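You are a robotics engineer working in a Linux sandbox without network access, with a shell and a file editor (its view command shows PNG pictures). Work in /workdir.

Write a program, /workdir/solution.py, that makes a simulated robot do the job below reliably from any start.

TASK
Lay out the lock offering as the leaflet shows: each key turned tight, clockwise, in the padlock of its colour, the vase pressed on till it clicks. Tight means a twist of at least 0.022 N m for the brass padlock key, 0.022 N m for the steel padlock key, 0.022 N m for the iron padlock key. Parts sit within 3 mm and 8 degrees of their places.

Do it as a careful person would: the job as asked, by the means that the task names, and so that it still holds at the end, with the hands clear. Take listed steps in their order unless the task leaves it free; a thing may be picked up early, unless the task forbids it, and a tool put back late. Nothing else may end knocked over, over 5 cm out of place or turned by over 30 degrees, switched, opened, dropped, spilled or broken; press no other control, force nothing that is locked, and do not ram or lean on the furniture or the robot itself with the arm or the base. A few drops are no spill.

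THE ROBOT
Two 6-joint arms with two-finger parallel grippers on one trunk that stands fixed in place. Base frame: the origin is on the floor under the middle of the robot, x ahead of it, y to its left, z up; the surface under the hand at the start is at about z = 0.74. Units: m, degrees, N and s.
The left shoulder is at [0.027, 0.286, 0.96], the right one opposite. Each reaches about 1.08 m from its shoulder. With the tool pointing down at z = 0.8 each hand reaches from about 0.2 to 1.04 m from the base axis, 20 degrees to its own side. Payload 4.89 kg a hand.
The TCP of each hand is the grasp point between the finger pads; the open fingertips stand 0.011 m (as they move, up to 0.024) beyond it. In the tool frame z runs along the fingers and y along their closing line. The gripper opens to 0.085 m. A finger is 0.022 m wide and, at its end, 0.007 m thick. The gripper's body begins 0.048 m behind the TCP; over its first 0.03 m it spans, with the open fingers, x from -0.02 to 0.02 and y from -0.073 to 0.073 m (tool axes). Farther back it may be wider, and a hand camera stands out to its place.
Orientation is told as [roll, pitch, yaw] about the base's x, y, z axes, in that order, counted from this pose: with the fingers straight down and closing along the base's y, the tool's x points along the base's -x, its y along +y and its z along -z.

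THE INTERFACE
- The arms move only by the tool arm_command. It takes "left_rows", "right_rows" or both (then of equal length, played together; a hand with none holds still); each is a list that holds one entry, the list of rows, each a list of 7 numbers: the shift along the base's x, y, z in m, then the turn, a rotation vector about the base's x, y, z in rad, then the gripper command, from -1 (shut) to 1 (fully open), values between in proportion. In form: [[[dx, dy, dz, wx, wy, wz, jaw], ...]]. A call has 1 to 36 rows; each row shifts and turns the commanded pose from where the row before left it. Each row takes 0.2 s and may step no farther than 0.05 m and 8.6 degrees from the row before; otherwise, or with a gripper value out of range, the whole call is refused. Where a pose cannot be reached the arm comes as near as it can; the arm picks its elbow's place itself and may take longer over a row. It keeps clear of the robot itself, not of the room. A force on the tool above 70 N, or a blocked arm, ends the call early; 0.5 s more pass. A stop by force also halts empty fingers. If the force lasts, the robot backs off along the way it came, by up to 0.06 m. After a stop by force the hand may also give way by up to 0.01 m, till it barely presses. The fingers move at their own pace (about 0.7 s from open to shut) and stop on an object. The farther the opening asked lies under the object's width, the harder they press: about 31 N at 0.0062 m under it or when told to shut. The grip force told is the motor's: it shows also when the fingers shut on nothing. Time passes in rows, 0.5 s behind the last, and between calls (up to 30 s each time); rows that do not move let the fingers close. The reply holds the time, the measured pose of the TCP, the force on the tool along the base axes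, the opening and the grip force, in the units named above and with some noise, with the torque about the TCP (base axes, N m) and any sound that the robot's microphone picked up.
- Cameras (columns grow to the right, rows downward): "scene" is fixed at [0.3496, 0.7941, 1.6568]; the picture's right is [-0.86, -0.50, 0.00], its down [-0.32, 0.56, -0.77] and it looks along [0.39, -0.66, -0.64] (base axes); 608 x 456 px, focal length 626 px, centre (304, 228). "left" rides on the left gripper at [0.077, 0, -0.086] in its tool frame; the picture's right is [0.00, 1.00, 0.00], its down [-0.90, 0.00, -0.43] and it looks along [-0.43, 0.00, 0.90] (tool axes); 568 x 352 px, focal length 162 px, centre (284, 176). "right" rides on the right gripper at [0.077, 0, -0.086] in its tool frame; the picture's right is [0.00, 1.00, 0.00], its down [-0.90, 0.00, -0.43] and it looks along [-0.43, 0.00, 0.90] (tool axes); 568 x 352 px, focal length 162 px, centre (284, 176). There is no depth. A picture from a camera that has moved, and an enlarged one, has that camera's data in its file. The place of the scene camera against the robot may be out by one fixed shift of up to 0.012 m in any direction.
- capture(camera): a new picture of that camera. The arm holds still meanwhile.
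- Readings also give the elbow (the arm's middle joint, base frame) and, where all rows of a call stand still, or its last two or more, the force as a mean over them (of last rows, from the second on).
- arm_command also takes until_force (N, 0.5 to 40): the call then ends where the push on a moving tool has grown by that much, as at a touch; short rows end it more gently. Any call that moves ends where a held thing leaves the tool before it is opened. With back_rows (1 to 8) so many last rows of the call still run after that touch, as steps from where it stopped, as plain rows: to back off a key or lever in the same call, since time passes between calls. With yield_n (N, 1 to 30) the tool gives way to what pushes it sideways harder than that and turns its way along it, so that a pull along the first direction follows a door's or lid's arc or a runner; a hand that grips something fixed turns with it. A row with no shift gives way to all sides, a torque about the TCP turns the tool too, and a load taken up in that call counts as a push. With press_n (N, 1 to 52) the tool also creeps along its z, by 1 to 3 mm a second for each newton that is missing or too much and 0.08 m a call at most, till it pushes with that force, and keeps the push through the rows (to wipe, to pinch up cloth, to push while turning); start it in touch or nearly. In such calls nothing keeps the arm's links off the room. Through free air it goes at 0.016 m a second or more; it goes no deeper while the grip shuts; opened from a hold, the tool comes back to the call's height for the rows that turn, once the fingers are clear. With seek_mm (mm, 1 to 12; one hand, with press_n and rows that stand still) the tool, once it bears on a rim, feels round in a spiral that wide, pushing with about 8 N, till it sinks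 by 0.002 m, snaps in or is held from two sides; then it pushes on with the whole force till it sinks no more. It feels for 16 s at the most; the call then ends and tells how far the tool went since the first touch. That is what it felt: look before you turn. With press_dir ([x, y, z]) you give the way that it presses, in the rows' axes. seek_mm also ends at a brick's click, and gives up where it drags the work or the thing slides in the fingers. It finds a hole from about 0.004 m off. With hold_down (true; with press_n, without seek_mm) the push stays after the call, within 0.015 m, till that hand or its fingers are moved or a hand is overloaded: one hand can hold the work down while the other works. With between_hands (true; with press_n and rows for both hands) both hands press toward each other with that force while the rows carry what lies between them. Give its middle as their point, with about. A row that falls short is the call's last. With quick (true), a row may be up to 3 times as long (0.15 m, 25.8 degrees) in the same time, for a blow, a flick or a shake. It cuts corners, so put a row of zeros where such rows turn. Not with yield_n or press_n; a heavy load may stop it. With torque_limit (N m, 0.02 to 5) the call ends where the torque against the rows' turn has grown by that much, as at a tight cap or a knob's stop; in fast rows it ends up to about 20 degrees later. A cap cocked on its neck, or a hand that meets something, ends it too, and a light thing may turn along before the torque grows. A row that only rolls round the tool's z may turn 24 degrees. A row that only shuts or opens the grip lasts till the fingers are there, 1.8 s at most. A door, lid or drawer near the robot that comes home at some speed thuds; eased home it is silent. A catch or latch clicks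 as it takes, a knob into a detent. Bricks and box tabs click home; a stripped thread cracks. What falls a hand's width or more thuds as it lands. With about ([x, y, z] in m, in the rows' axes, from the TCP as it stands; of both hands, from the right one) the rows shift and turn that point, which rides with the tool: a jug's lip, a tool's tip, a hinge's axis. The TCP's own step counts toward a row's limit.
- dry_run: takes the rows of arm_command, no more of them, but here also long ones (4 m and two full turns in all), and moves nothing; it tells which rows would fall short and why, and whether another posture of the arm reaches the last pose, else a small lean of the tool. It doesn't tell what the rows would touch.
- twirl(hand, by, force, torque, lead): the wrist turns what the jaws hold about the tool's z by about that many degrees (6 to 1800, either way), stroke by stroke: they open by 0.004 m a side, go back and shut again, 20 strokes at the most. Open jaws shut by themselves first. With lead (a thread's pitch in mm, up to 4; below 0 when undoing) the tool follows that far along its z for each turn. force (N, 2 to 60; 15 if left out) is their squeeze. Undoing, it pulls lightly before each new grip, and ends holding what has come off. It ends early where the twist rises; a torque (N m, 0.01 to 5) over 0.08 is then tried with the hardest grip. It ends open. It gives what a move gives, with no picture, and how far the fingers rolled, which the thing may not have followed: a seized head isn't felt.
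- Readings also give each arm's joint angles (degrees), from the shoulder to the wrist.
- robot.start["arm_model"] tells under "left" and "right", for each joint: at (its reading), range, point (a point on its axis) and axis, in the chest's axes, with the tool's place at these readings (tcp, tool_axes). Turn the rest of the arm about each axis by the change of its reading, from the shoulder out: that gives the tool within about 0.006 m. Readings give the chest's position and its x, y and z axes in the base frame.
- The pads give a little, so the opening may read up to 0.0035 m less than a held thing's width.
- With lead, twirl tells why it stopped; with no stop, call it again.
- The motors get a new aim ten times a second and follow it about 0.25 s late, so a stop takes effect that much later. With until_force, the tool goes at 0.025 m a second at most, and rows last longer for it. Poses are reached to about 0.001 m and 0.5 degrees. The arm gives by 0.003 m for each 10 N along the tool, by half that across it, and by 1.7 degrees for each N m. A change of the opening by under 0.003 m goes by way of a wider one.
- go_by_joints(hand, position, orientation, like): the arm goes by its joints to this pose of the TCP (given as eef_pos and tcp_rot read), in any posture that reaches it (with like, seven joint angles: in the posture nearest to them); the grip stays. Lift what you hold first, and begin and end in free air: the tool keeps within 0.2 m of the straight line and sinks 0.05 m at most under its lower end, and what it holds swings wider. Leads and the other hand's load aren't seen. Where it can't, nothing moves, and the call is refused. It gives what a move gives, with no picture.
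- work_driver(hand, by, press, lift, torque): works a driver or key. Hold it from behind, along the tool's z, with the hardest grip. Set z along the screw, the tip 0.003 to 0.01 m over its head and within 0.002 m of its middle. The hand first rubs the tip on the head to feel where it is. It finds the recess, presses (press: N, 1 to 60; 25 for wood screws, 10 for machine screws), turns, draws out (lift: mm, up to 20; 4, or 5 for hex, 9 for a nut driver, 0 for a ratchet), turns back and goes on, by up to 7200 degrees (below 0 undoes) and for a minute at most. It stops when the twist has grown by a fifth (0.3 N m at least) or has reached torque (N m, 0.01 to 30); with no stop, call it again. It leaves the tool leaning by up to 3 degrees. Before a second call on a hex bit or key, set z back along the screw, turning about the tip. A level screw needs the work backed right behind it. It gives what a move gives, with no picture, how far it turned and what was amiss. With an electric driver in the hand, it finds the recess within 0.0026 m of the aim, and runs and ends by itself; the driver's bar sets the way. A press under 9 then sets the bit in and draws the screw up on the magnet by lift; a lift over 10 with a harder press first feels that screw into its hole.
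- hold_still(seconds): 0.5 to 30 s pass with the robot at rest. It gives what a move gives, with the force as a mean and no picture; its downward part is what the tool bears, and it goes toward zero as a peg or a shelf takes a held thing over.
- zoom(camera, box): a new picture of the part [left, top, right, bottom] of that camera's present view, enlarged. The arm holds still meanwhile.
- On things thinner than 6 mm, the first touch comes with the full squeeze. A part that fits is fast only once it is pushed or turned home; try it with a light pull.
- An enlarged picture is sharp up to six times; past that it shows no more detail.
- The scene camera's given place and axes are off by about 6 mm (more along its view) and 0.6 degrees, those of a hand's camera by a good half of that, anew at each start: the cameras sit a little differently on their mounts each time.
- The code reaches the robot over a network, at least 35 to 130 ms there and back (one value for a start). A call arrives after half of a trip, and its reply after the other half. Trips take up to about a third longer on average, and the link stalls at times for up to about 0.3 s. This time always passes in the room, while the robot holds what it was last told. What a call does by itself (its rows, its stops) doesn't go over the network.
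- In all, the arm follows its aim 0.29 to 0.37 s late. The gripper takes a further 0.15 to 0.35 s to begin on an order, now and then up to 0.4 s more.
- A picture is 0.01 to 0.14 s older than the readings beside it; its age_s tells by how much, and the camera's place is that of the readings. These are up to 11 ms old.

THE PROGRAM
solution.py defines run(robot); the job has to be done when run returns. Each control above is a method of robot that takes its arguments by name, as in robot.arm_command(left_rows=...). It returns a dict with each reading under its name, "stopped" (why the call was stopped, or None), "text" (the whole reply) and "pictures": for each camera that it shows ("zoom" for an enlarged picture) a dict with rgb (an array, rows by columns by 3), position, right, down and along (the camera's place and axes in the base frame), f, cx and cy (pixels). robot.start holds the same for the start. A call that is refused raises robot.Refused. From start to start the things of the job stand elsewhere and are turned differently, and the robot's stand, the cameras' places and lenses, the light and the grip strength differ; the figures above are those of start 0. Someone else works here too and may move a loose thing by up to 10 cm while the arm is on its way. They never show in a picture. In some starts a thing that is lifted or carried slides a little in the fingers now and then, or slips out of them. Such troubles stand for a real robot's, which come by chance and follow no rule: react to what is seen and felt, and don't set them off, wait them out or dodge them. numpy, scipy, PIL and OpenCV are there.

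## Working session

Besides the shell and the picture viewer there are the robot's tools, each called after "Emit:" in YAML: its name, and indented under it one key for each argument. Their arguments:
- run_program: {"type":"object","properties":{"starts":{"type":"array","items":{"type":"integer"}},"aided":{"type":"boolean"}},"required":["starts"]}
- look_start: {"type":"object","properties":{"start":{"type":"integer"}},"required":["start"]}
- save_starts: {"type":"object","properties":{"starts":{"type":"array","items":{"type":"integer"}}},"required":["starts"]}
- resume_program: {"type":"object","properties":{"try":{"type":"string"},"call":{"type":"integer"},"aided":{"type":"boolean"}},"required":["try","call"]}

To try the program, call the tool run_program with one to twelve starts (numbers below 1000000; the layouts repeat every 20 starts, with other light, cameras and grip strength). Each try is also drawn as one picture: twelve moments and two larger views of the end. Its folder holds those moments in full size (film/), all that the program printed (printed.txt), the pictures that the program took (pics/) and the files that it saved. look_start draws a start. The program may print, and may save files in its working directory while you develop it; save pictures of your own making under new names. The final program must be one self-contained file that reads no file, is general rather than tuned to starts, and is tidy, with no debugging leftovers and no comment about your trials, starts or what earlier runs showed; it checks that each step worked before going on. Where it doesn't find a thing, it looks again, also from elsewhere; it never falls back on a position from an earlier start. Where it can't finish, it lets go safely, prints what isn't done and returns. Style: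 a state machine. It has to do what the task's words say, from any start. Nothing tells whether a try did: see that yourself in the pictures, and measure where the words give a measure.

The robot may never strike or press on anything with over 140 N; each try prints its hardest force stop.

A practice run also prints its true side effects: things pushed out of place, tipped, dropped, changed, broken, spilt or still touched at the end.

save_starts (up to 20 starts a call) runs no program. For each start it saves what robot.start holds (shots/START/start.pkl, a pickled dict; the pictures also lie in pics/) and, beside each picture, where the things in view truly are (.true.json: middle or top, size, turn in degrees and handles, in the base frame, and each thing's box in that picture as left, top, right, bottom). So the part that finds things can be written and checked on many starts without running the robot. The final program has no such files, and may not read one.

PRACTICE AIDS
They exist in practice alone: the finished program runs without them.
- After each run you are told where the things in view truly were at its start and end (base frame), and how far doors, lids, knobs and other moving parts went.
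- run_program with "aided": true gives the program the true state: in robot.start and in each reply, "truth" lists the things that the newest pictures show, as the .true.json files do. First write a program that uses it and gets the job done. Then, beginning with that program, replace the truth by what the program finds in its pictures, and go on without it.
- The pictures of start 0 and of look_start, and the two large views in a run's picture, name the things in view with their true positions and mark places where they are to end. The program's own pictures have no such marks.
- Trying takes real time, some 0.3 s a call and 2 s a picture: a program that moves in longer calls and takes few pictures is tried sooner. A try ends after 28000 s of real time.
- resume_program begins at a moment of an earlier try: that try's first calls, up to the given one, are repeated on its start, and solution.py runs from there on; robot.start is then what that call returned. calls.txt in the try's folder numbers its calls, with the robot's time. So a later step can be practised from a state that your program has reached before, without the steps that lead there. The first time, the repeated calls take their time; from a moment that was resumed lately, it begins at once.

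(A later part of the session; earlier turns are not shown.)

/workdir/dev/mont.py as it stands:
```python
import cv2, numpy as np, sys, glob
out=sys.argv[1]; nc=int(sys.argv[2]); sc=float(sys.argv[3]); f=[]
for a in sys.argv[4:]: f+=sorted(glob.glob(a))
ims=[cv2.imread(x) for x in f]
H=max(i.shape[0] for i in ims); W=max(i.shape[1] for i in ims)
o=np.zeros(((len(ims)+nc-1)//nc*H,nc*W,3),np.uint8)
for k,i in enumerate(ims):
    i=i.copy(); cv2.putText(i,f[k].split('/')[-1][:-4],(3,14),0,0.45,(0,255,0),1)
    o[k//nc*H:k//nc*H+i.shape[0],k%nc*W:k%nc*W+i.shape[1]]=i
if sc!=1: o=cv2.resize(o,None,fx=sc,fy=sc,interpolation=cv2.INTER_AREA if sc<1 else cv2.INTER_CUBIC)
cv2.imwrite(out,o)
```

View /tmp/end040.png

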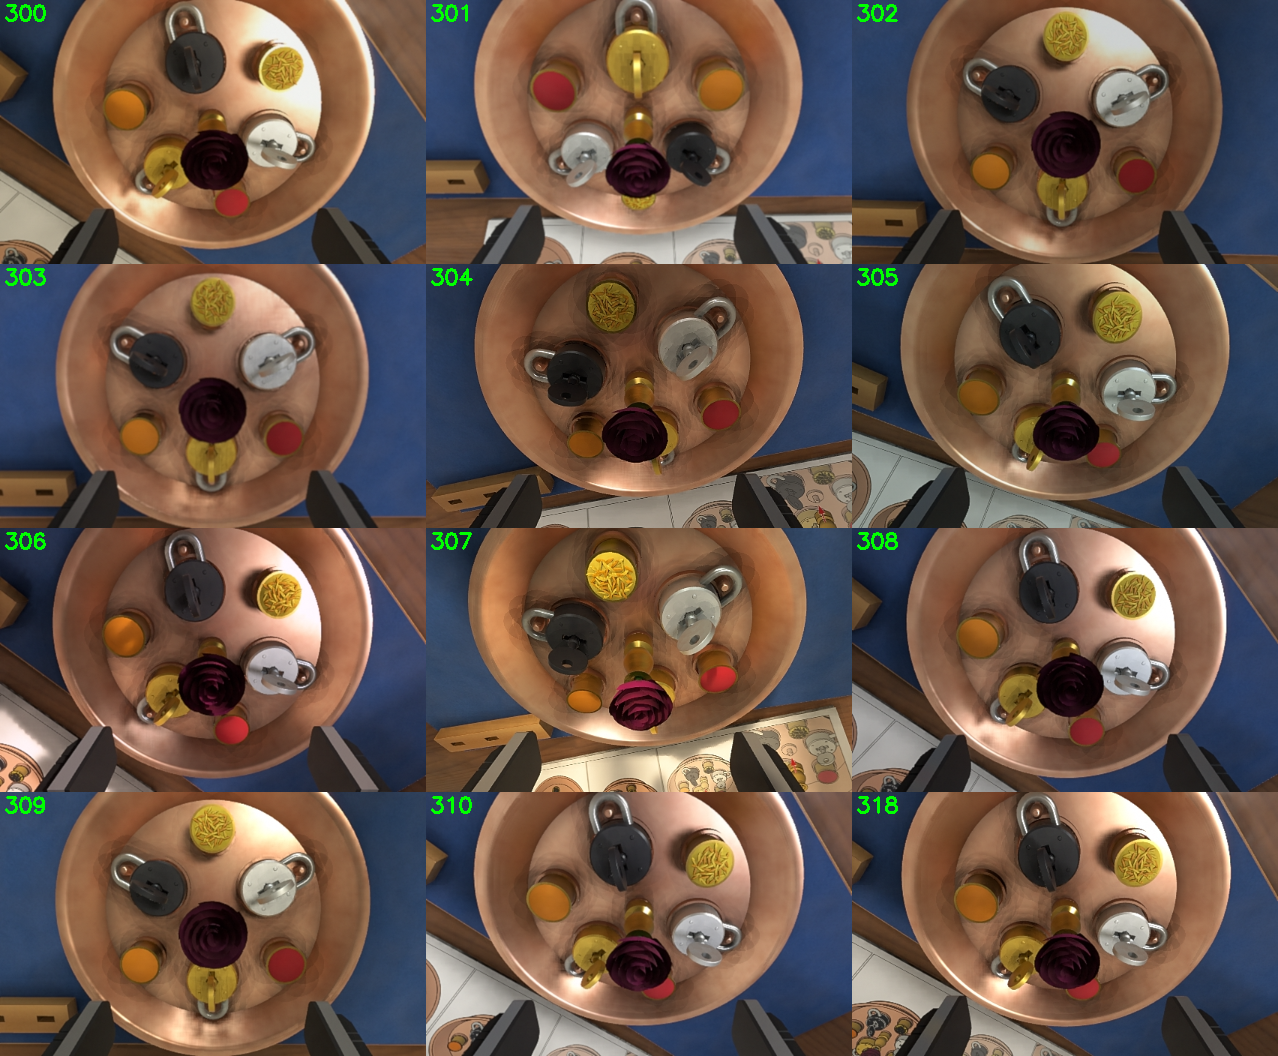

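Emit:
run_program:
  starts: [311,312,313,314,315,316,317,319]

```text
start 311: the program ran to its end; ended at 1082 s after 577 calls; force stops 0; side effects: none; picture: runs/041_start311/film.png
truly, at the start (base frame, m): copper lock dish middle [0.691, 0.118, 0.769], turned -90.0 degrees; brass padlock middle [0.775, 0.36, 0.758], turned -66.0 degrees; steel padlock middle [0.616, 0.388, 0.759], turned -59.0 degrees; iron padlock middle [0.455, 0.07, 0.749], turned 118.0 degrees; kumkum cup middle [0.675, -0.258, 0.754], turned -175.0 degrees; turmeric cup middle [0.614, -0.085, 0.763], turned 22.0 degrees; rice cup middle [0.756, -0.213, 0.754], turned -120.0 degrees; pink rose middle [0.716, -0.057, 0.775], turned 100.0 degrees; brass padlock key middle [0.783, -0.077, 0.775], turned -90.0 degrees; steel padlock key middle [0.784, -0.122, 0.775], turned -90.0 degrees; iron padlock key middle [0.783, -0.032, 0.775], turned -90.0 degrees; brass bud vase middle [0.545, -0.096, 0.761], turned -167.0 degrees; blue felt board middle [0.691, 0.117, 0.754], turned -90.0 degrees; lock offering leaflet middle [0.957, 0.096, 0.873], turned -92.0 degrees
truly, at the end (base frame, m): copper lock dish middle [0.691, 0.118, 0.769], turned -90.0 degrees; brass padlock middle [0.747, 0.117, 0.776], turned -1.0 degrees; steel padlock middle [0.662, 0.166, 0.776], turned 120.0 degrees; iron padlock middle [0.662, 0.068, 0.776], turned -120.0 degrees; kumkum cup middle [0.723, 0.172, 0.781], turned -175.0 degrees; turmeric cup middle [0.721, 0.063, 0.781], turned 22.0 degrees; rice cup middle [0.628, 0.118, 0.781], turned -120.0 degrees; pink rose middle [0.691, 0.117, 0.817], turned 121.0 degrees; brass padlock key middle [0.737, 0.117, 0.795], turned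 -179.0 degrees; steel padlock key middle [0.667, 0.158, 0.795], turned 121.0 degrees; iron padlock key middle [0.666, 0.077, 0.795], turned 61.0 degrees; brass bud vase middle [0.691, 0.118, 0.792], turned -167.0 degrees
brass padlock: 0.6 mm off, -0.6 mm up, tilted 1.5, turned 0.6
steel padlock: 0.2 mm off, -0.6 mm up, tilted 0.1, turned -0.3
iron padlock: 0.5 mm off, -0.6 mm up, tilted 0.2, turned -0.1
steel key: 0.2 mm off, 0.8 mm up, tilted 1.6, turned 1.7
steel key: turned by 189 degrees, to a twist of 0.119 N m
steel key: 0.2 mm off, 0.0 mm up, tilted 1.3, turned 0.9
steel padlock: 0.6 mm off, -0.6 mm up, tilted 0.1, turned -7.0
steel padlock: 0.7 mm off, -0.7 mm up, tilted 0.7, turned 0.1
brass key: 0.5 mm off, 0.4 mm up, tilted 1.1, turned 1.3
brass key: turned by 188 degrees, to a twist of 0.102 N m
brass key: 0.5 mm off, -0.0 mm up, tilted 1.1, turned 0.7
brass padlock: 0.9 mm off, -0.9 mm up, tilted 1.2, turned -5.7
brass padlock: 0.4 mm off, -1.0 mm up, tilted 1.5, turned 0.3
iron key: 0.6 mm off, 1.1 mm up, tilted 3.4, turned 1.6
iron key: turned by 189 degrees, to a twist of 0.137 N m
iron key: 0.2 mm off, 0.4 mm up, tilted 1.7, turned 0.6
iron padlock: 0.5 mm off, -0.5 mm up, tilted 0.3, turned -6.0
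iron padlock: 0.5 mm off, -0.5 mm up, tilted 0.6, turned 0.5
turmeric cup: 0.3 mm off, 0.1 mm up, tilted 4.6, turned 0.0
rice cup: 0.6 mm off, -0.5 mm up, tilted 0.7, turned 0.0
kumkum cup: 0.7 mm off, -0.9 mm up, tilted 1.1, turned 0.0
vase: 0.1 mm off, -0.6 mm up, tilted 0.6, turned 0.0
rose: 0.6 mm off, -0.0 mm up, tilted 3.4, turned 0.0
The lock offering is laid out.

start 312: the program ran to its end; ended at 1287 s after 738 calls; force stops 0; side effects: none; picture: runs/041_start312/film.png
truly, at the start (base frame, m): copper lock dish middle [0.685, 0.065, 0.769], turned -90.0 degrees; brass padlock middle [0.49, 0.239, 0.749], turned 22.0 degrees; steel padlock middle [0.786, 0.314, 0.758], turned -109.0 degrees; iron padlock middle [0.703, 0.298, 0.758], turned 17.0 degrees; kumkum cup middle [0.844, -0.197, 0.754], turned -116.0 degrees; turmeric cup middle [0.671, -0.248, 0.754], turned 93.0 degrees; rice cup middle [0.731, -0.261, 0.754], turned -10.0 degrees; pink rose middle [0.574, -0.228, 0.766], turned 32.0 degrees; brass padlock key middle [0.777, -0.13, 0.775], turned -90.0 degrees; steel padlock key middle [0.777, -0.175, 0.775], turned -90.0 degrees; iron padlock key middle [0.777, -0.085, 0.775], turned -90.0 degrees; brass bud vase middle [0.501, -0.049, 0.761], turned 141.0 degrees; blue felt board middle [0.685, 0.065, 0.754], turned -90.0 degrees
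truly, at the end (base frame, m): copper lock dish middle [0.684, 0.066, 0.769], turned -90.0 degrees; brass padlock middle [0.741, 0.066, 0.776], turned -1.0 degrees; steel padlock middle [0.656, 0.114, 0.776], turned 121.0 degrees; iron padlock middle [0.656, 0.016, 0.776], turned -118.0 degrees; kumkum cup middle [0.715, 0.121, 0.781], turned 101.0 degrees; turmeric cup middle [0.716, 0.012, 0.781], turned 109.0 degrees; rice cup middle [0.621, 0.066, 0.781], turned -5.0 degrees; pink rose middle [0.685, 0.066, 0.817], turned 42.0 degrees; brass padlock key middle [0.731, 0.066, 0.795], turned -180.0 degrees; steel padlock key middle [0.661, 0.106, 0.795], turned 119.0 degrees; iron padlock key middle [0.661, 0.024, 0.795], turned 62.0 degrees; brass bud vase middle [0.684, 0.066, 0.792], turned 141.0 degrees
iron padlock: 0.4 mm off, -0.5 mm up, tilted 0.5, turned 0.4
steel padlock: 0.6 mm off, -0.4 mm up, tilted 0.4, turned -0.3
brass padlock: 0.2 mm off, -0.8 mm up, tilted 1.9, turned 2.5
steel key: 0.1 mm off, 0.6 mm up, tilted 2.1, turned 0.0
steel key: turned by 188 degrees, to a twist of 0.109 N m
steel key: 0.3 mm off, 0.0 mm up, tilted 2.4, turned 0.2
steel padlock: 0.5 mm off, -0.5 mm up, tilted 0.4, turned -7.0
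steel padlock: 0.6 mm off, -0.8 mm up, tilted 0.8, turned 0.1
brass key: 0.7 mm off, 0.4 mm up, tilted 1.1, turned 2.4
brass key: turned by 188 degrees, to a twist of 0.063 N m
brass key: 0.5 mm off, -0.5 mm up, tilted 3.1, turned -0.0
brass padlock: 0.6 mm off, -1.0 mm up, tilted 1.4, turned -5.0
brass padlock: 0.3 mm off, -0.8 mm up, tilted 2.3, turned -1.9
iron key: 0.0 mm off, 0.2 mm up, tilted 2.5, turned -0.6
iron key: turned by 186 degrees, to a twist of 0.070 N m
iron key: 0.1 mm off, -0.1 mm up, tilted 2.8, turned -0.4
iron padlock: 0.5 mm off, -0.6 mm up, tilted 0.3, turned -6.6
iron padlock: 0.9 mm off, -0.7 mm up, tilted 1.1, turned 2.4
turmeric cup: 0.9 mm off, -1.1 mm up, tilted 0.9, turned 0.0
rice cup: 0.6 mm off, -0.7 mm up, tilted 0.5, turned 0.0
kumkum cup: 0.9 mm off, -0.3 mm up, tilted 2.0, turned 0.0
vase: 0.0 mm off, -0.3 mm up, tilted 0.6, turned 0.0
rose: 2.0 mm off, -1.1 mm up, tilted 7.6, turned 0.0
The lock offering is laid out.

start 313: the program ran to its end; ended at 2764 s after 1299 calls; force stops 0; side effects: offering rose on the floor; picture: runs/041_start313/film.png
truly, at the start (base frame, m): copper lock dish middle [0.835, 0.065, 0.769], turned -90.0 degrees; brass padlock middle [0.915, 0.277, 0.758], turned 41.0 degrees; steel padlock middle [0.597, 0.128, 0.749], turned 79.0 degrees; iron padlock middle [0.573, 0.018, 0.749], turned -124.0 degrees; kumkum cup middle [0.865, -0.253, 0.754], turned 26.0 degrees; turmeric cup middle [0.803, -0.178, 0.763], turned 25.0 degrees; rice cup middle [0.727, -0.142, 0.763], turned -9.0 degrees; pink rose middle [0.802, -0.257, 0.766], turned -151.0 degrees; brass padlock key middle [0.927, -0.13, 0.775], turned -90.0 degrees; steel padlock key middle [0.927, -0.175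, 0.775], turned -90.0 degrees; iron padlock key middle [0.927, -0.085, 0.775], turned -90.0 degrees; brass bud vase middle [1.067, -0.2, 0.761], turned 96.0 degrees; blue felt board middle [0.835, 0.065, 0.754], turned -90.0 degrees
truly, at the end (base frame, m): copper lock dish middle [0.834, 0.066, 0.769], turned -90.0 degrees; brass padlock middle [0.891, 0.066, 0.776], turned 0.0 degrees; steel padlock middle [0.805, 0.114, 0.776], turned 120.0 degrees; iron padlock middle [0.805, 0.016, 0.776], turned -120.0 degrees; kumkum cup middle [0.865, 0.12, 0.781], turned 70.0 degrees; turmeric cup middle [0.865, 0.011, 0.781], turned 56.0 degrees; rice cup middle [0.771, 0.066, 0.781], turned -9.0 degrees; brass padlock key middle [0.881, 0.066, 0.795], turned 0.0 degrees; steel padlock key middle [0.81, 0.106, 0.795], turned 120.0 degrees; iron padlock key middle [0.81, 0.025, 0.795], turned 61.0 degrees; brass bud vase middle [0.834, 0.066, 0.792], turned 140.0 degrees
steel padlock: 0.7 mm off, -0.2 mm up, tilted 0.6, turned -0.2
brass padlock: 0.3 mm off, -0.5 mm up, tilted 0.5, turned -0.3
iron padlock: 0.7 mm off, -0.6 mm up, tilted 0.4, turned 0.1
steel key: 0.2 mm off, 0.5 mm up, tilted 2.5, turned 0.2
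steel key: turned by 187 degrees, to a twist of 0.108 N m
steel key: 0.2 mm off, 0.1 mm up, tilted 1.8, turned -0.3
steel padlock: 0.4 mm off, -0.4 mm up, tilted 0.4, turned -6.3
steel padlock: 0.8 mm off, -0.6 mm up, tilted 1.0, turned -0.2
brass key: 0.4 mm off, 0.2 mm up, tilted 2.3, turned -2.1
brass key: turned by 142 degrees, to a twist of 0.006 N m
brass key: 0.3 mm off, 0.1 mm up, tilted 2.8, turned 34.9
brass key: turned by 41 degrees, to a twist of 0.077 N m
brass key: 0.1 mm off, 0.0 mm up, tilted 1.0, turned 0.1
brass padlock: 0.4 mm off, -0.6 mm up, tilted 0.5, turned -6.0
brass padlock: 0.7 mm off, -0.6 mm up, tilted 0.7, turned 0.1
iron key: 0.2 mm off, 0.5 mm up, tilted 1.9, turned 0.5
iron key: turned by 187 degrees, to a twist of 0.142 N m
iron key: 0.1 mm off, 0.1 mm up, tilted 2.6, turned 0.3
iron padlock: 0.6 mm off, -0.4 mm up, tilted 0.3, turned -6.2
iron padlock: 0.5 mm off, -0.7 mm up, tilted 0.3, turned 0.2
kumkum cup: 0.6 mm off, -0.4 mm up, tilted 1.2, turned 0.0
turmeric cup: 0.4 mm off, -0.9 mm up, tilted 1.3, turned 0.0
rice cup: 0.5 mm off, -0.5 mm up, tilted 0.9, turned 0.0
vase: 0.1 mm off, -0.6 mm up, tilted 0.5, turned 0.0
Not done: rose

start 314: the program ran to its end; ended at 1257 s after 617 calls; force stops 0; side effects: none; picture: runs/041_start314/film.png
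truly, at the start (base frame, m): copper lock dish middle [0.735, 0.065, 0.769], turned -90.0 degrees; brass padlock middle [0.768, 0.248, 0.758], turned -99.0 degrees; steel padlock middle [0.693, 0.382, 0.749], turned 2.0 degrees; iron padlock middle [0.675, 0.27, 0.758], turned -91.0 degrees; kumkum cup middle [0.794, -0.248, 0.754], turned -77.0 degrees; turmeric cup middle [0.562, -0.266, 0.754], turned -71.0 degrees; rice cup middle [0.574, -0.114, 0.754], turned -92.0 degrees; pink rose middle [0.565, -0.197, 0.766], turned -169.0 degrees; brass padlock key middle [0.827, -0.13, 0.775], turned -90.0 degrees; steel padlock key middle [0.827, -0.175, 0.775], turned -90.0 degrees; iron padlock key middle [0.827, -0.085, 0.775], turned -90.0 degrees; brass bud vase middle [0.729, -0.249, 0.761], turned 166.0 degrees; blue felt board middle [0.735, 0.065, 0.754], turned -90.0 degrees
truly, at the end (base frame, m): copper lock dish middle [0.735, 0.066, 0.769], turned -90.0 degrees; brass padlock middle [0.792, 0.066, 0.776], turned -1.0 degrees; steel padlock middle [0.707, 0.115, 0.776], turned 121.0 degrees; iron padlock middle [0.707, 0.016, 0.776], turned -119.0 degrees; kumkum cup middle [0.767, 0.121, 0.781], turned -62.0 degrees; turmeric cup middle [0.767, 0.011, 0.781], turned -57.0 degrees; rice cup middle [0.673, 0.066, 0.781], turned -93.0 degrees; pink rose middle [0.736, 0.066, 0.817], turned -169.0 degrees; brass padlock key middle [0.783, 0.066, 0.795], turned -178.0 degrees; steel padlock key middle [0.712, 0.106, 0.795], turned 122.0 degrees; iron padlock key middle [0.712, 0.025, 0.795], turned 61.0 degrees; brass bud vase middle [0.735, 0.066, 0.792], turned 166.0 degrees
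iron padlock: 0.8 mm off, -0.6 mm up, tilted 0.6, turned 0.9
brass padlock: 0.2 mm off, -0.3 mm up, tilted 2.3, turned 0.7
steel padlock: 0.6 mm off, -0.4 mm up, tilted 0.4, turned -0.1
steel key: 0.1 mm off, 1.1 mm up, tilted 1.5, turned 1.3
steel key: turned by 188 degrees, to a twist of 0.107 N m
steel key: 0.1 mm off, 1.0 mm up, tilted 2.1, turned 2.4
steel padlock: 0.9 mm off, -0.9 mm up, tilted 0.3, turned -7.0
steel padlock: 0.5 mm off, -0.6 mm up, tilted 1.1, turned 0.6
brass key: 0.6 mm off, 0.6 mm up, tilted 1.7, turned 1.5
brass key: turned by 185 degrees, to a twist of 0.087 N m
brass key: 0.7 mm off, -0.0 mm up, tilted 1.0, turned -0.0
brass padlock: 1.0 mm off, -0.5 mm up, tilted 2.0, turned -4.8
brass padlock: 0.7 mm off, -0.8 mm up, tilted 3.1, turned 0.5
iron key: 1.0 mm off, 2.8 mm up, tilted 4.5, turned 5.9
iron key: turned by 196 degrees, to a twist of 0.060 N m
iron key: 0.1 mm off, 0.4 mm up, tilted 0.9, turned 0.5
iron padlock: 0.6 mm off, -0.4 mm up, tilted 0.2, turned -6.6
iron padlock: 0.7 mm off, -0.5 mm up, tilted 0.4, turned 0.8
rice cup: 0.3 mm off, -0.5 mm up, tilted 1.7, turned 0.0
turmeric cup, pick: the fingers closed to 0.0 mm
turmeric cup: not where it was
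kumkum cup: 0.8 mm off, -0.4 mm up, tilted 1.0, turned 0.0
turmeric cup: 0.5 mm off, -0.6 mm up, tilted 1.6, turned 0.0
vase: 0.1 mm off, -0.4 mm up, tilted 0.7, turned 0.0
rose: 2.2 mm off, -0.8 mm up, tilted 6.7, turned 0.0
The lock offering is laid out.

start 315: the program ran to its end; ended at 1042 s after 583 calls; force stops 0; side effects: none; picture: runs/041_start315/film.png
truly, at the start (base frame, m): copper lock dish middle [0.685, 0.015, 0.769], turned -90.0 degrees; brass padlock middle [0.742, 0.234, 0.758], turned -8.0 degrees; steel padlock middle [0.594, 0.274, 0.758], turned -149.0 degrees; iron padlock middle [0.559, 0.172, 0.758], turned 166.0 degrees; kumkum cup middle [0.579, -0.172, 0.763], turned 129.0 degrees; turmeric cup middle [0.457, -0.227, 0.754], turned 163.0 degrees; rice cup middle [0.855, -0.247, 0.754], turned 9.0 degrees; pink rose middle [0.626, -0.319, 0.766], turned -99.0 degrees; brass padlock key middle [0.777, -0.18, 0.775], turned -90.0 degrees; steel padlock key middle [0.777, -0.225, 0.775], turned -90.0 degrees; iron padlock key middle [0.777, -0.135, 0.775], turned -90.0 degrees; brass bud vase middle [0.698, -0.291, 0.761], turned 24.0 degrees; blue felt board middle [0.685, 0.015, 0.754], turned -90.0 degrees
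truly, at the end (base frame, m): copper lock dish middle [0.685, 0.015, 0.769], turned -90.0 degrees; brass padlock middle [0.742, 0.015, 0.776], turned 1.0 degrees; steel padlock middle [0.656, 0.064, 0.776], turned 120.0 degrees; iron padlock middle [0.655, -0.034, 0.776], turned -120.0 degrees; kumkum cup middle [0.717, 0.07, 0.781], turned 129.0 degrees; turmeric cup middle [0.715, -0.04, 0.781], turned 161.0 degrees; rice cup middle [0.621, 0.016, 0.781], turned 9.0 degrees; pink rose middle [0.685, 0.014, 0.817], turned -69.0 degrees; brass padlock key middle [0.732, 0.015, 0.795], turned 1.0 degrees; steel padlock key middle [0.661, 0.056, 0.795], turned 118.0 degrees; iron padlock key middle [0.66, -0.025, 0.795], turned 62.0 degrees; brass bud vase middle [0.685, 0.015, 0.792], turned 24.0 degrees
brass padlock: 0.7 mm off, -0.6 mm up, tilted 0.2, turned 0.3
iron padlock: 0.8 mm off, -0.5 mm up, tilted 0.0, turned 0.3
steel padlock: 0.7 mm off, -0.4 mm up, tilted 0.6, turned -0.5
steel key: 0.2 mm off, 0.8 mm up, tilted 2.5, turned -0.8
steel key: turned by 188 degrees, to a twist of 0.127 N m
steel key: 0.2 mm off, 0.5 mm up, tilted 2.9, turned -1.1
steel padlock: 0.6 mm off, -0.6 mm up, tilted 0.8, turned -6.9
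steel padlock: 0.7 mm off, -0.4 mm up, tilted 0.7, turned 0.0
brass key: 0.4 mm off, 0.4 mm up, tilted 1.6, turned -0.2
brass key: turned by 187 degrees, to a twist of 0.067 N m
brass key: 0.3 mm off, 0.2 mm up, tilted 1.8, turned 0.8
brass padlock: 0.6 mm off, -0.6 mm up, tilted 0.0, turned -6.2
brass padlock: 0.7 mm off, -0.6 mm up, tilted 1.6, turned 1.7
iron key: 0.1 mm off, 0.6 mm up, tilted 1.1, turned 2.6
iron key: turned by 189 degrees, to a twist of 0.082 N m
iron key: 0.1 mm off, 0.3 mm up, tilted 1.4, turned 1.3
iron padlock: 0.5 mm off, -0.5 mm up, tilted 0.1, turned -6.4
iron padlock: 0.5 mm off, -0.5 mm up, tilted 0.4, turned 0.3
kumkum cup: 0.7 mm off, -0.6 mm up, tilted 1.1, turned 0.0
rice cup: 0.6 mm off, -0.1 mm up, tilted 0.7, turned 0.0
turmeric cup: 0.7 mm off, -0.5 mm up, tilted 1.4, turned 0.0
vase: 0.1 mm off, -0.2 mm up, tilted 0.4, turned 0.0
rose: 2.0 mm off, 0.3 mm up, tilted 3.6, turned 0.0
The lock offering is laid out.

start 316: the program ran to its end; ended at 1067 s after 608 calls; force stops 0; side effects: none; picture: runs/041_start316/film.png
truly, at the start (base frame, m): copper lock dish middle [0.685, -0.035, 0.769], turned -90.0 degrees; brass padlock middle [0.659, 0.163, 0.758], turned -139.0 degrees; steel padlock middle [0.581, 0.23, 0.758], turned 100.0 degrees; iron padlock middle [0.79, 0.221, 0.758], turned -171.0 degrees; kumkum cup middle [0.432, -0.153, 0.754], turned -89.0 degrees; turmeric cup middle [0.9, -0.285, 0.754], turned -103.0 degrees; rice cup middle [0.706, -0.34, 0.754], turned 69.0 degrees; pink rose middle [0.644, -0.356, 0.766], turned -40.0 degrees; brass padlock key middle [0.777, -0.23, 0.775], turned -90.0 degrees; steel padlock key middle [0.777, -0.275, 0.775], turned -90.0 degrees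; iron padlock key middle [0.777, -0.185, 0.775], turned -90.0 degrees; brass bud vase middle [0.531, -0.045, 0.761], turned -59.0 degrees; blue felt board middle [0.685, -0.035, 0.754], turned -90.0 degrees
truly, at the end (base frame, m): copper lock dish middle [0.684, -0.034, 0.769], turned -90.0 degrees; brass padlock middle [0.741, -0.035, 0.776], turned 0.0 degrees; steel padlock middle [0.657, 0.015, 0.776], turned 119.0 degrees; iron padlock middle [0.655, -0.083, 0.776], turned -120.0 degrees; kumkum cup middle [0.717, 0.02, 0.781], turned -90.0 degrees; turmeric cup middle [0.716, -0.089, 0.781], turned -104.0 degrees; rice cup middle [0.621, -0.034, 0.781], turned 69.0 degrees; pink rose middle [0.685, -0.034, 0.817], turned -40.0 degrees; brass padlock key middle [0.731, -0.035, 0.795], turned -180.0 degrees; steel padlock key middle [0.662, 0.006, 0.795], turned 119.0 degrees; iron padlock key middle [0.66, -0.075, 0.795], turned 61.0 degrees; brass bud vase middle [0.684, -0.034, 0.792], turned -59.0 degrees
brass padlock: 0.7 mm off, -0.6 mm up, tilted 0.8, turned -0.3
steel padlock: 0.2 mm off, -0.0 mm up, tilted 0.1, turned 1.0
iron padlock: 0.8 mm off, -0.7 mm up, tilted 0.2, turned -0.4
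steel key: 0.2 mm off, 1.1 mm up, tilted 2.0, turned -0.8
steel key: turned by 189 degrees, to a twist of 0.076 N m
steel key: 0.1 mm off, 0.7 mm up, tilted 2.2, turned -0.2
steel padlock: 0.7 mm off, -0.7 mm up, tilted 0.2, turned -6.5
steel padlock: 0.5 mm off, 0.2 mm up, tilted 0.8, turned -0.3
brass key: 0.5 mm off, 0.5 mm up, tilted 1.9, turned -0.0
brass key: turned by 188 degrees, to a twist of 0.064 N m
brass key: 0.1 mm off, 0.2 mm up, tilted 0.7, turned 0.0
brass padlock: 0.6 mm off, -0.6 mm up, tilted 0.2, turned -6.4
brass padlock: 0.7 mm off, -0.5 mm up, tilted 2.2, turned 0.9
iron key: 0.4 mm off, 0.9 mm up, tilted 2.0, turned 1.7
iron key: turned by 188 degrees, to a twist of 0.099 N m
iron key: 0.0 mm off, 0.1 mm up, tilted 1.9, turned 0.5
iron padlock: 0.5 mm off, -0.6 mm up, tilted 0.1, turned -6.0
iron padlock: 0.7 mm off, -0.4 mm up, tilted 1.5, turned 1.3
rice cup: 0.9 mm off, -0.4 mm up, tilted 0.7, turned 0.0
kumkum cup: 0.4 mm off, -0.1 mm up, tilted 2.4, turned 0.0
turmeric cup: 0.3 mm off, -0.3 mm up, tilted 2.4, turned 0.0
vase: 0.1 mm off, -0.4 mm up, tilted 0.8, turned 0.0
rose: 0.8 mm off, 1.0 mm up, tilted 3.1, turned 0.0
The lock offering is laid out.

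start 317: the program ran to its end; ended at 1123 s after 607 calls; force stops 0; side effects: none; picture: runs/041_start317/film.png
truly, at the start (base frame, m): copper lock dish middle [0.789, 0.06, 0.769], turned -91.0 degrees; brass padlock middle [0.897, 0.302, 0.758], turned -167.0 degrees; steel padlock middle [0.761, 0.296, 0.758], turned -105.0 degrees; iron padlock middle [0.566, 0.004, 0.749], turned -46.0 degrees; kumkum cup middle [0.568, 0.072, 0.754], turned -83.0 degrees; turmeric cup middle [0.613, -0.069, 0.754], turned -76.0 degrees; rice cup middle [0.664, -0.198, 0.763], turned 51.0 degrees; pink rose middle [0.848, -0.268, 0.766], turned 111.0 degrees; brass padlock key middle [0.879, -0.136, 0.775], turned -91.0 degrees; steel padlock key middle [0.878, -0.181, 0.775], turned -91.0 degrees; iron padlock key middle [0.879, -0.091, 0.775], turned -91.0 degrees; brass bud vase middle [0.686, -0.265, 0.761], turned -35.0 degrees; blue felt board middle [0.789, 0.06, 0.754], turned -91.0 degrees
truly, at the end (base frame, m): copper lock dish middle [0.789, 0.06, 0.769], turned -91.0 degrees; brass padlock middle [0.846, 0.06, 0.776], turned 0.0 degrees; steel padlock middle [0.762, 0.11, 0.776], turned 121.0 degrees; iron padlock middle [0.76, 0.011, 0.776], turned -120.0 degrees; kumkum cup middle [0.82, 0.114, 0.781], turned -84.0 degrees; turmeric cup middle [0.82, 0.005, 0.781], turned -78.0 degrees; rice cup middle [0.726, 0.062, 0.781], turned 50.0 degrees; pink rose middle [0.789, 0.059, 0.817], turned -160.0 degrees; brass padlock key middle [0.836, 0.06, 0.795], turned -180.0 degrees; steel padlock key middle [0.767, 0.101, 0.795], turned 120.0 degrees; iron padlock key middle [0.765, 0.02, 0.795], turned 61.0 degrees; brass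 bud vase middle [0.789, 0.06, 0.792], turned -36.0 degrees
iron padlock: 0.7 mm off, -0.1 mm up, tilted 1.0, turned -0.1
steel padlock: 0.7 mm off, -0.3 mm up, tilted 0.8, turned -0.3
brass padlock: 0.8 mm off, -0.5 mm up, tilted 1.4, turned -0.8
steel key: 0.2 mm off, 0.4 mm up, tilted 3.9, turned 1.5
steel key: turned by 189 degrees, to a twist of 0.130 N m
steel key: 0.2 mm off, 0.1 mm up, tilted 1.6, turned 0.5
steel padlock: 0.6 mm off, -0.4 mm up, tilted 0.5, turned -6.7
steel padlock: 0.5 mm off, -0.5 mm up, tilted 0.8, turned 1.2
brass key: 0.3 mm off, 0.7 mm up, tilted 2.2, turned 0.7
brass key: turned by 147 degrees, to a twist of 0.010 N m
brass key: 0.3 mm off, 0.7 mm up, tilted 5.9, turned 40.6
brass key: turned by 43 degrees, to a twist of 0.089 N m
brass key: 0.4 mm off, 0.5 mm up, tilted 1.3, turned 0.8
brass padlock: 0.6 mm off, -0.6 mm up, tilted 1.0, turned -6.9
brass padlock: 0.6 mm off, -0.8 mm up, tilted 2.8, turned 1.7
iron key: 0.8 mm off, 1.3 mm up, tilted 2.9, turned 3.3
iron key: turned by 189 degrees, to a twist of 0.094 N m
iron key: 0.3 mm off, 0.1 mm up, tilted 3.8, turned 0.3
iron padlock: 0.7 mm off, -0.2 mm up, tilted 0.5, turned -5.9
iron padlock: 0.3 mm off, -0.4 mm up, tilted 0.5, turned 0.2
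turmeric cup: 0.3 mm off, -0.1 mm up, tilted 3.1, turned 0.0
kumkum cup: 0.7 mm off, -0.3 mm up, tilted 1.4, turned 0.0
rice cup: 0.8 mm off, -0.2 mm up, tilted 1.9, turned 0.0
vase: 0.1 mm off, -0.5 mm up, tilted 0.9, turned 0.0
rose: 1.8 mm off, 0.5 mm up, tilted 7.8, turned 0.0
The lock offering is laid out.

start 319: the program ran to its end; ended at 1204 s after 625 calls; force stops 0; side effects: none; picture: runs/041_start319/film.png
truly, at the start (base frame, m): copper lock dish middle [0.735, -0.035, 0.769], turned -90.0 degrees; brass padlock middle [0.527, -0.001, 0.749], turned -4.0 degrees; steel padlock middle [0.692, 0.142, 0.758], turned -141.0 degrees; iron padlock middle [0.517, 0.095, 0.749], turned 45.0 degrees; kumkum cup middle [0.812, -0.352, 0.754], turned -15.0 degrees; turmeric cup middle [0.739, -0.367, 0.754], turned -7.0 degrees; rice cup middle [0.526, -0.092, 0.754], turned -86.0 degrees; pink rose middle [0.582, -0.09, 0.766], turned 105.0 degrees; brass padlock key middle [0.827, -0.23, 0.775], turned -90.0 degrees; steel padlock key middle [0.827, -0.275, 0.775], turned -90.0 degrees; iron padlock key middle [0.827, -0.185, 0.775], turned -90.0 degrees; brass bud vase middle [0.902, -0.323, 0.761], turned 118.0 degrees; blue felt board middle [0.735, -0.035, 0.754], turned -90.0 degrees
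truly, at the end (base frame, m): copper lock dish middle [0.735, -0.034, 0.769], turned -90.0 degrees; brass padlock middle [0.792, -0.035, 0.776], turned 2.0 degrees; steel padlock middle [0.708, 0.015, 0.776], turned 119.0 degrees; iron padlock middle [0.707, -0.084, 0.776], turned -120.0 degrees; kumkum cup middle [0.767, 0.021, 0.781], turned -1.0 degrees; turmeric cup middle [0.766, -0.089, 0.781], turned -7.0 degrees; rice cup middle [0.672, -0.035, 0.781], turned -87.0 degrees; pink rose middle [0.736, -0.034, 0.817], turned 105.0 degrees; brass padlock key middle [0.782, -0.035, 0.795], turned -177.0 degrees; steel padlock key middle [0.712, 0.006, 0.795], turned 119.0 degrees; iron padlock key middle [0.712, -0.075, 0.795], turned 60.0 degrees; brass bud vase middle [0.735, -0.034, 0.792], turned 117.0 degrees
brass padlock: 1.0 mm off, -0.1 mm up, tilted 1.0, turned 0.6
steel padlock: 0.1 mm off, -0.4 mm up, tilted 0.5, turned 0.2
iron padlock: 0.5 mm off, -0.5 mm up, tilted 0.5, turned -0.3
steel key: 0.3 mm off, 1.1 mm up, tilted 2.5, turned 0.7
steel key: turned by 188 degrees, to a twist of 0.089 N m
steel key: 0.2 mm off, 0.4 mm up, tilted 2.4, turned 1.9
steel padlock: 0.9 mm off, -0.5 mm up, tilted 0.5, turned -7.3
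steel padlock: 0.5 mm off, -0.2 mm up, tilted 0.8, turned 3.2
steel padlock: 0.7 mm off, -0.2 mm up, tilted 0.4, turned -1.4
brass key: 0.5 mm off, 0.1 mm up, tilted 1.1, turned 0.4
brass key: turned by 187 degrees, to a twist of 0.077 N m
brass key: 0.2 mm off, -0.0 mm up, tilted 3.0, turned 0.2
brass padlock: 0.8 mm off, -0.5 mm up, tilted 0.8, turned -5.4
brass padlock: 0.3 mm off, -0.4 mm up, tilted 1.2, turned 2.7
iron key: 0.3 mm off, 0.5 mm up, tilted 2.2, turned 0.7
iron key: turned by 189 degrees, to a twist of 0.092 N m
iron key: 0.7 mm off, 0.9 mm up, tilted 3.5, turned 1.2
iron padlock: 0.7 mm off, -0.2 mm up, tilted 0.2, turned -6.6
iron padlock: 0.7 mm off, -0.4 mm up, tilted 0.1, turned -0.2
turmeric cup: 0.8 mm off, -0.3 mm up, tilted 1.1, turned 0.0
kumkum cup: 0.5 mm off, -0.1 mm up, tilted 1.4, turned 0.0
rice cup: 0.5 mm off, -0.2 mm up, tilted 2.5, turned 0.0
vase: 0.2 mm off, -0.0 mm up, tilted 0.3, turned 0.0
rose: 2.2 mm off, -0.5 mm up, tilted 8.2, turned 0.0
The lock offering is laid out.
```

```bash
cd /workdir; R=runs/041_start313; ls $R/pics | grep png | sort -n | head -70 | tr '\n' ' '; ls $R/film; head -70 $R/calls.txt | tr '\n' ';'; python3 dev/mont.py /tmp/m313.png 3 0.75 $R/pics/000_scene.png $R/pics/000_right.png $(ls $R/pics/*_right.png $R/pics/*_left.png | sort | sed -n 3,9p)
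```

```text
000_left.png 000_right.png 000_scene.png 002_left.png 006_right.png 008_right.png 010_right.png 014_left.png 017_left.png 019_zoom.png 022_zoom.png 024_zoom.png 027_zoom.png 029_zoom.png 033_zoom.png 036_zoom.png 038_zoom.png 041_zoom.png 043_zoom.png 046_zoom.png 048_zoom.png 051_zoom.png 053_zoom.png 056_zoom.png 058_zoom.png 061_zoom.png 064_zoom.png 066_zoom.png 069_zoom.png 071_zoom.png 074_zoom.png 076_zoom.png 079_zoom.png 081_zoom.png 084_zoom.png 086_zoom.png 090_zoom.png 092_zoom.png 095_zoom.png 097_zoom.png 099_zoom.png 102_zoom.png 105_zoom.png 107_zoom.png 109_zoom.png 113_zoom.png 115_zoom.png 118_zoom.png 120_zoom.png 122_zoom.png 124_zoom.png 127_zoom.png 129_zoom.png 131_zoom.png 133_zoom.png 136_zoom.png 138_zoom.png 141_zoom.png 144_zoom.png 146_left.png 148_left.png 150_left.png 154_right.png 156_right.png 158_right.png 161_zoom.png 164_zoom.png 166_zoom.png 168_zoom.png 170_zoom.png 00_0s.png
01_59s.png
02_146s.png
03_248s.png
04_392s.png
05_617s.png
06_1010s.png
07_1245s.png
08_1544s.png
09_1905s.png
10_2347s.png
11_2764s.png
1 1.5 s arm_command;2 1.6 s capture;3 4.5 s arm_command;4 6.5 s arm_command;5 6.5 s capture;6 8.4 s arm_command;7 8.5 s capture;8 10.4 s arm_command;9 10.5 s capture;10 14.2 s arm_command;11 17.2 s arm_command;12 17.2 s capture;13 19.4 s arm_command;14 19.4 s capture;15 22.8 s arm_command;16 22.9 s zoom;17 27.0 s arm_command;18 27.1 s zoom;19 31.4 s arm_command;20 31.5 s zoom;21 35.9 s arm_command;22 35.9 s zoom;23 38.7 s arm_command;24 38.7 s zoom;25 43.6 s arm_command;26 47.9 s arm_command;27 48.0 s zoom;28 51.9 s arm_command;29 52.0 s zoom;30 54.5 s arm_command;31 54.6 s zoom;32 59.4 s arm_command;33 59.4 s zoom;34 62.2 s arm_command;35 62.2 s zoom;36 66.7 s arm_command;37 66.7 s zoom;38 70.3 s arm_command;39 70.3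 s zoom;40 74.6 s arm_command;41 74.7 s zoom;42 78.2 s arm_command;43 78.3 s zoom;44 88.8 s arm_command;45 88.8 s zoom;46 93.2 s arm_command;47 93.3 s zoom;48 97.6 s arm_command;49 97.7 s zoom;50 110.7 s arm_command;51 110.8 s zoom;52 114.3 s arm_command;53 114.4 s zoom;54 123.6 s arm_command;55 123.7 s zoom;56 127.2 s arm_command;57 127.3 s zoom;58 135.5 s arm_command;59 135.6 s zoom;60 139.1 s arm_command;61 139.2 s zoom;62 146.2 s arm_command;63 146.2 s zoom;64 149.8 s arm_command;65 149.9 s zoom;66 156.2 s arm_command;67 156.3 s zoom;68 159.9 s arm_command;69 159.9 s zoom;70 166.5 s arm_command;
```

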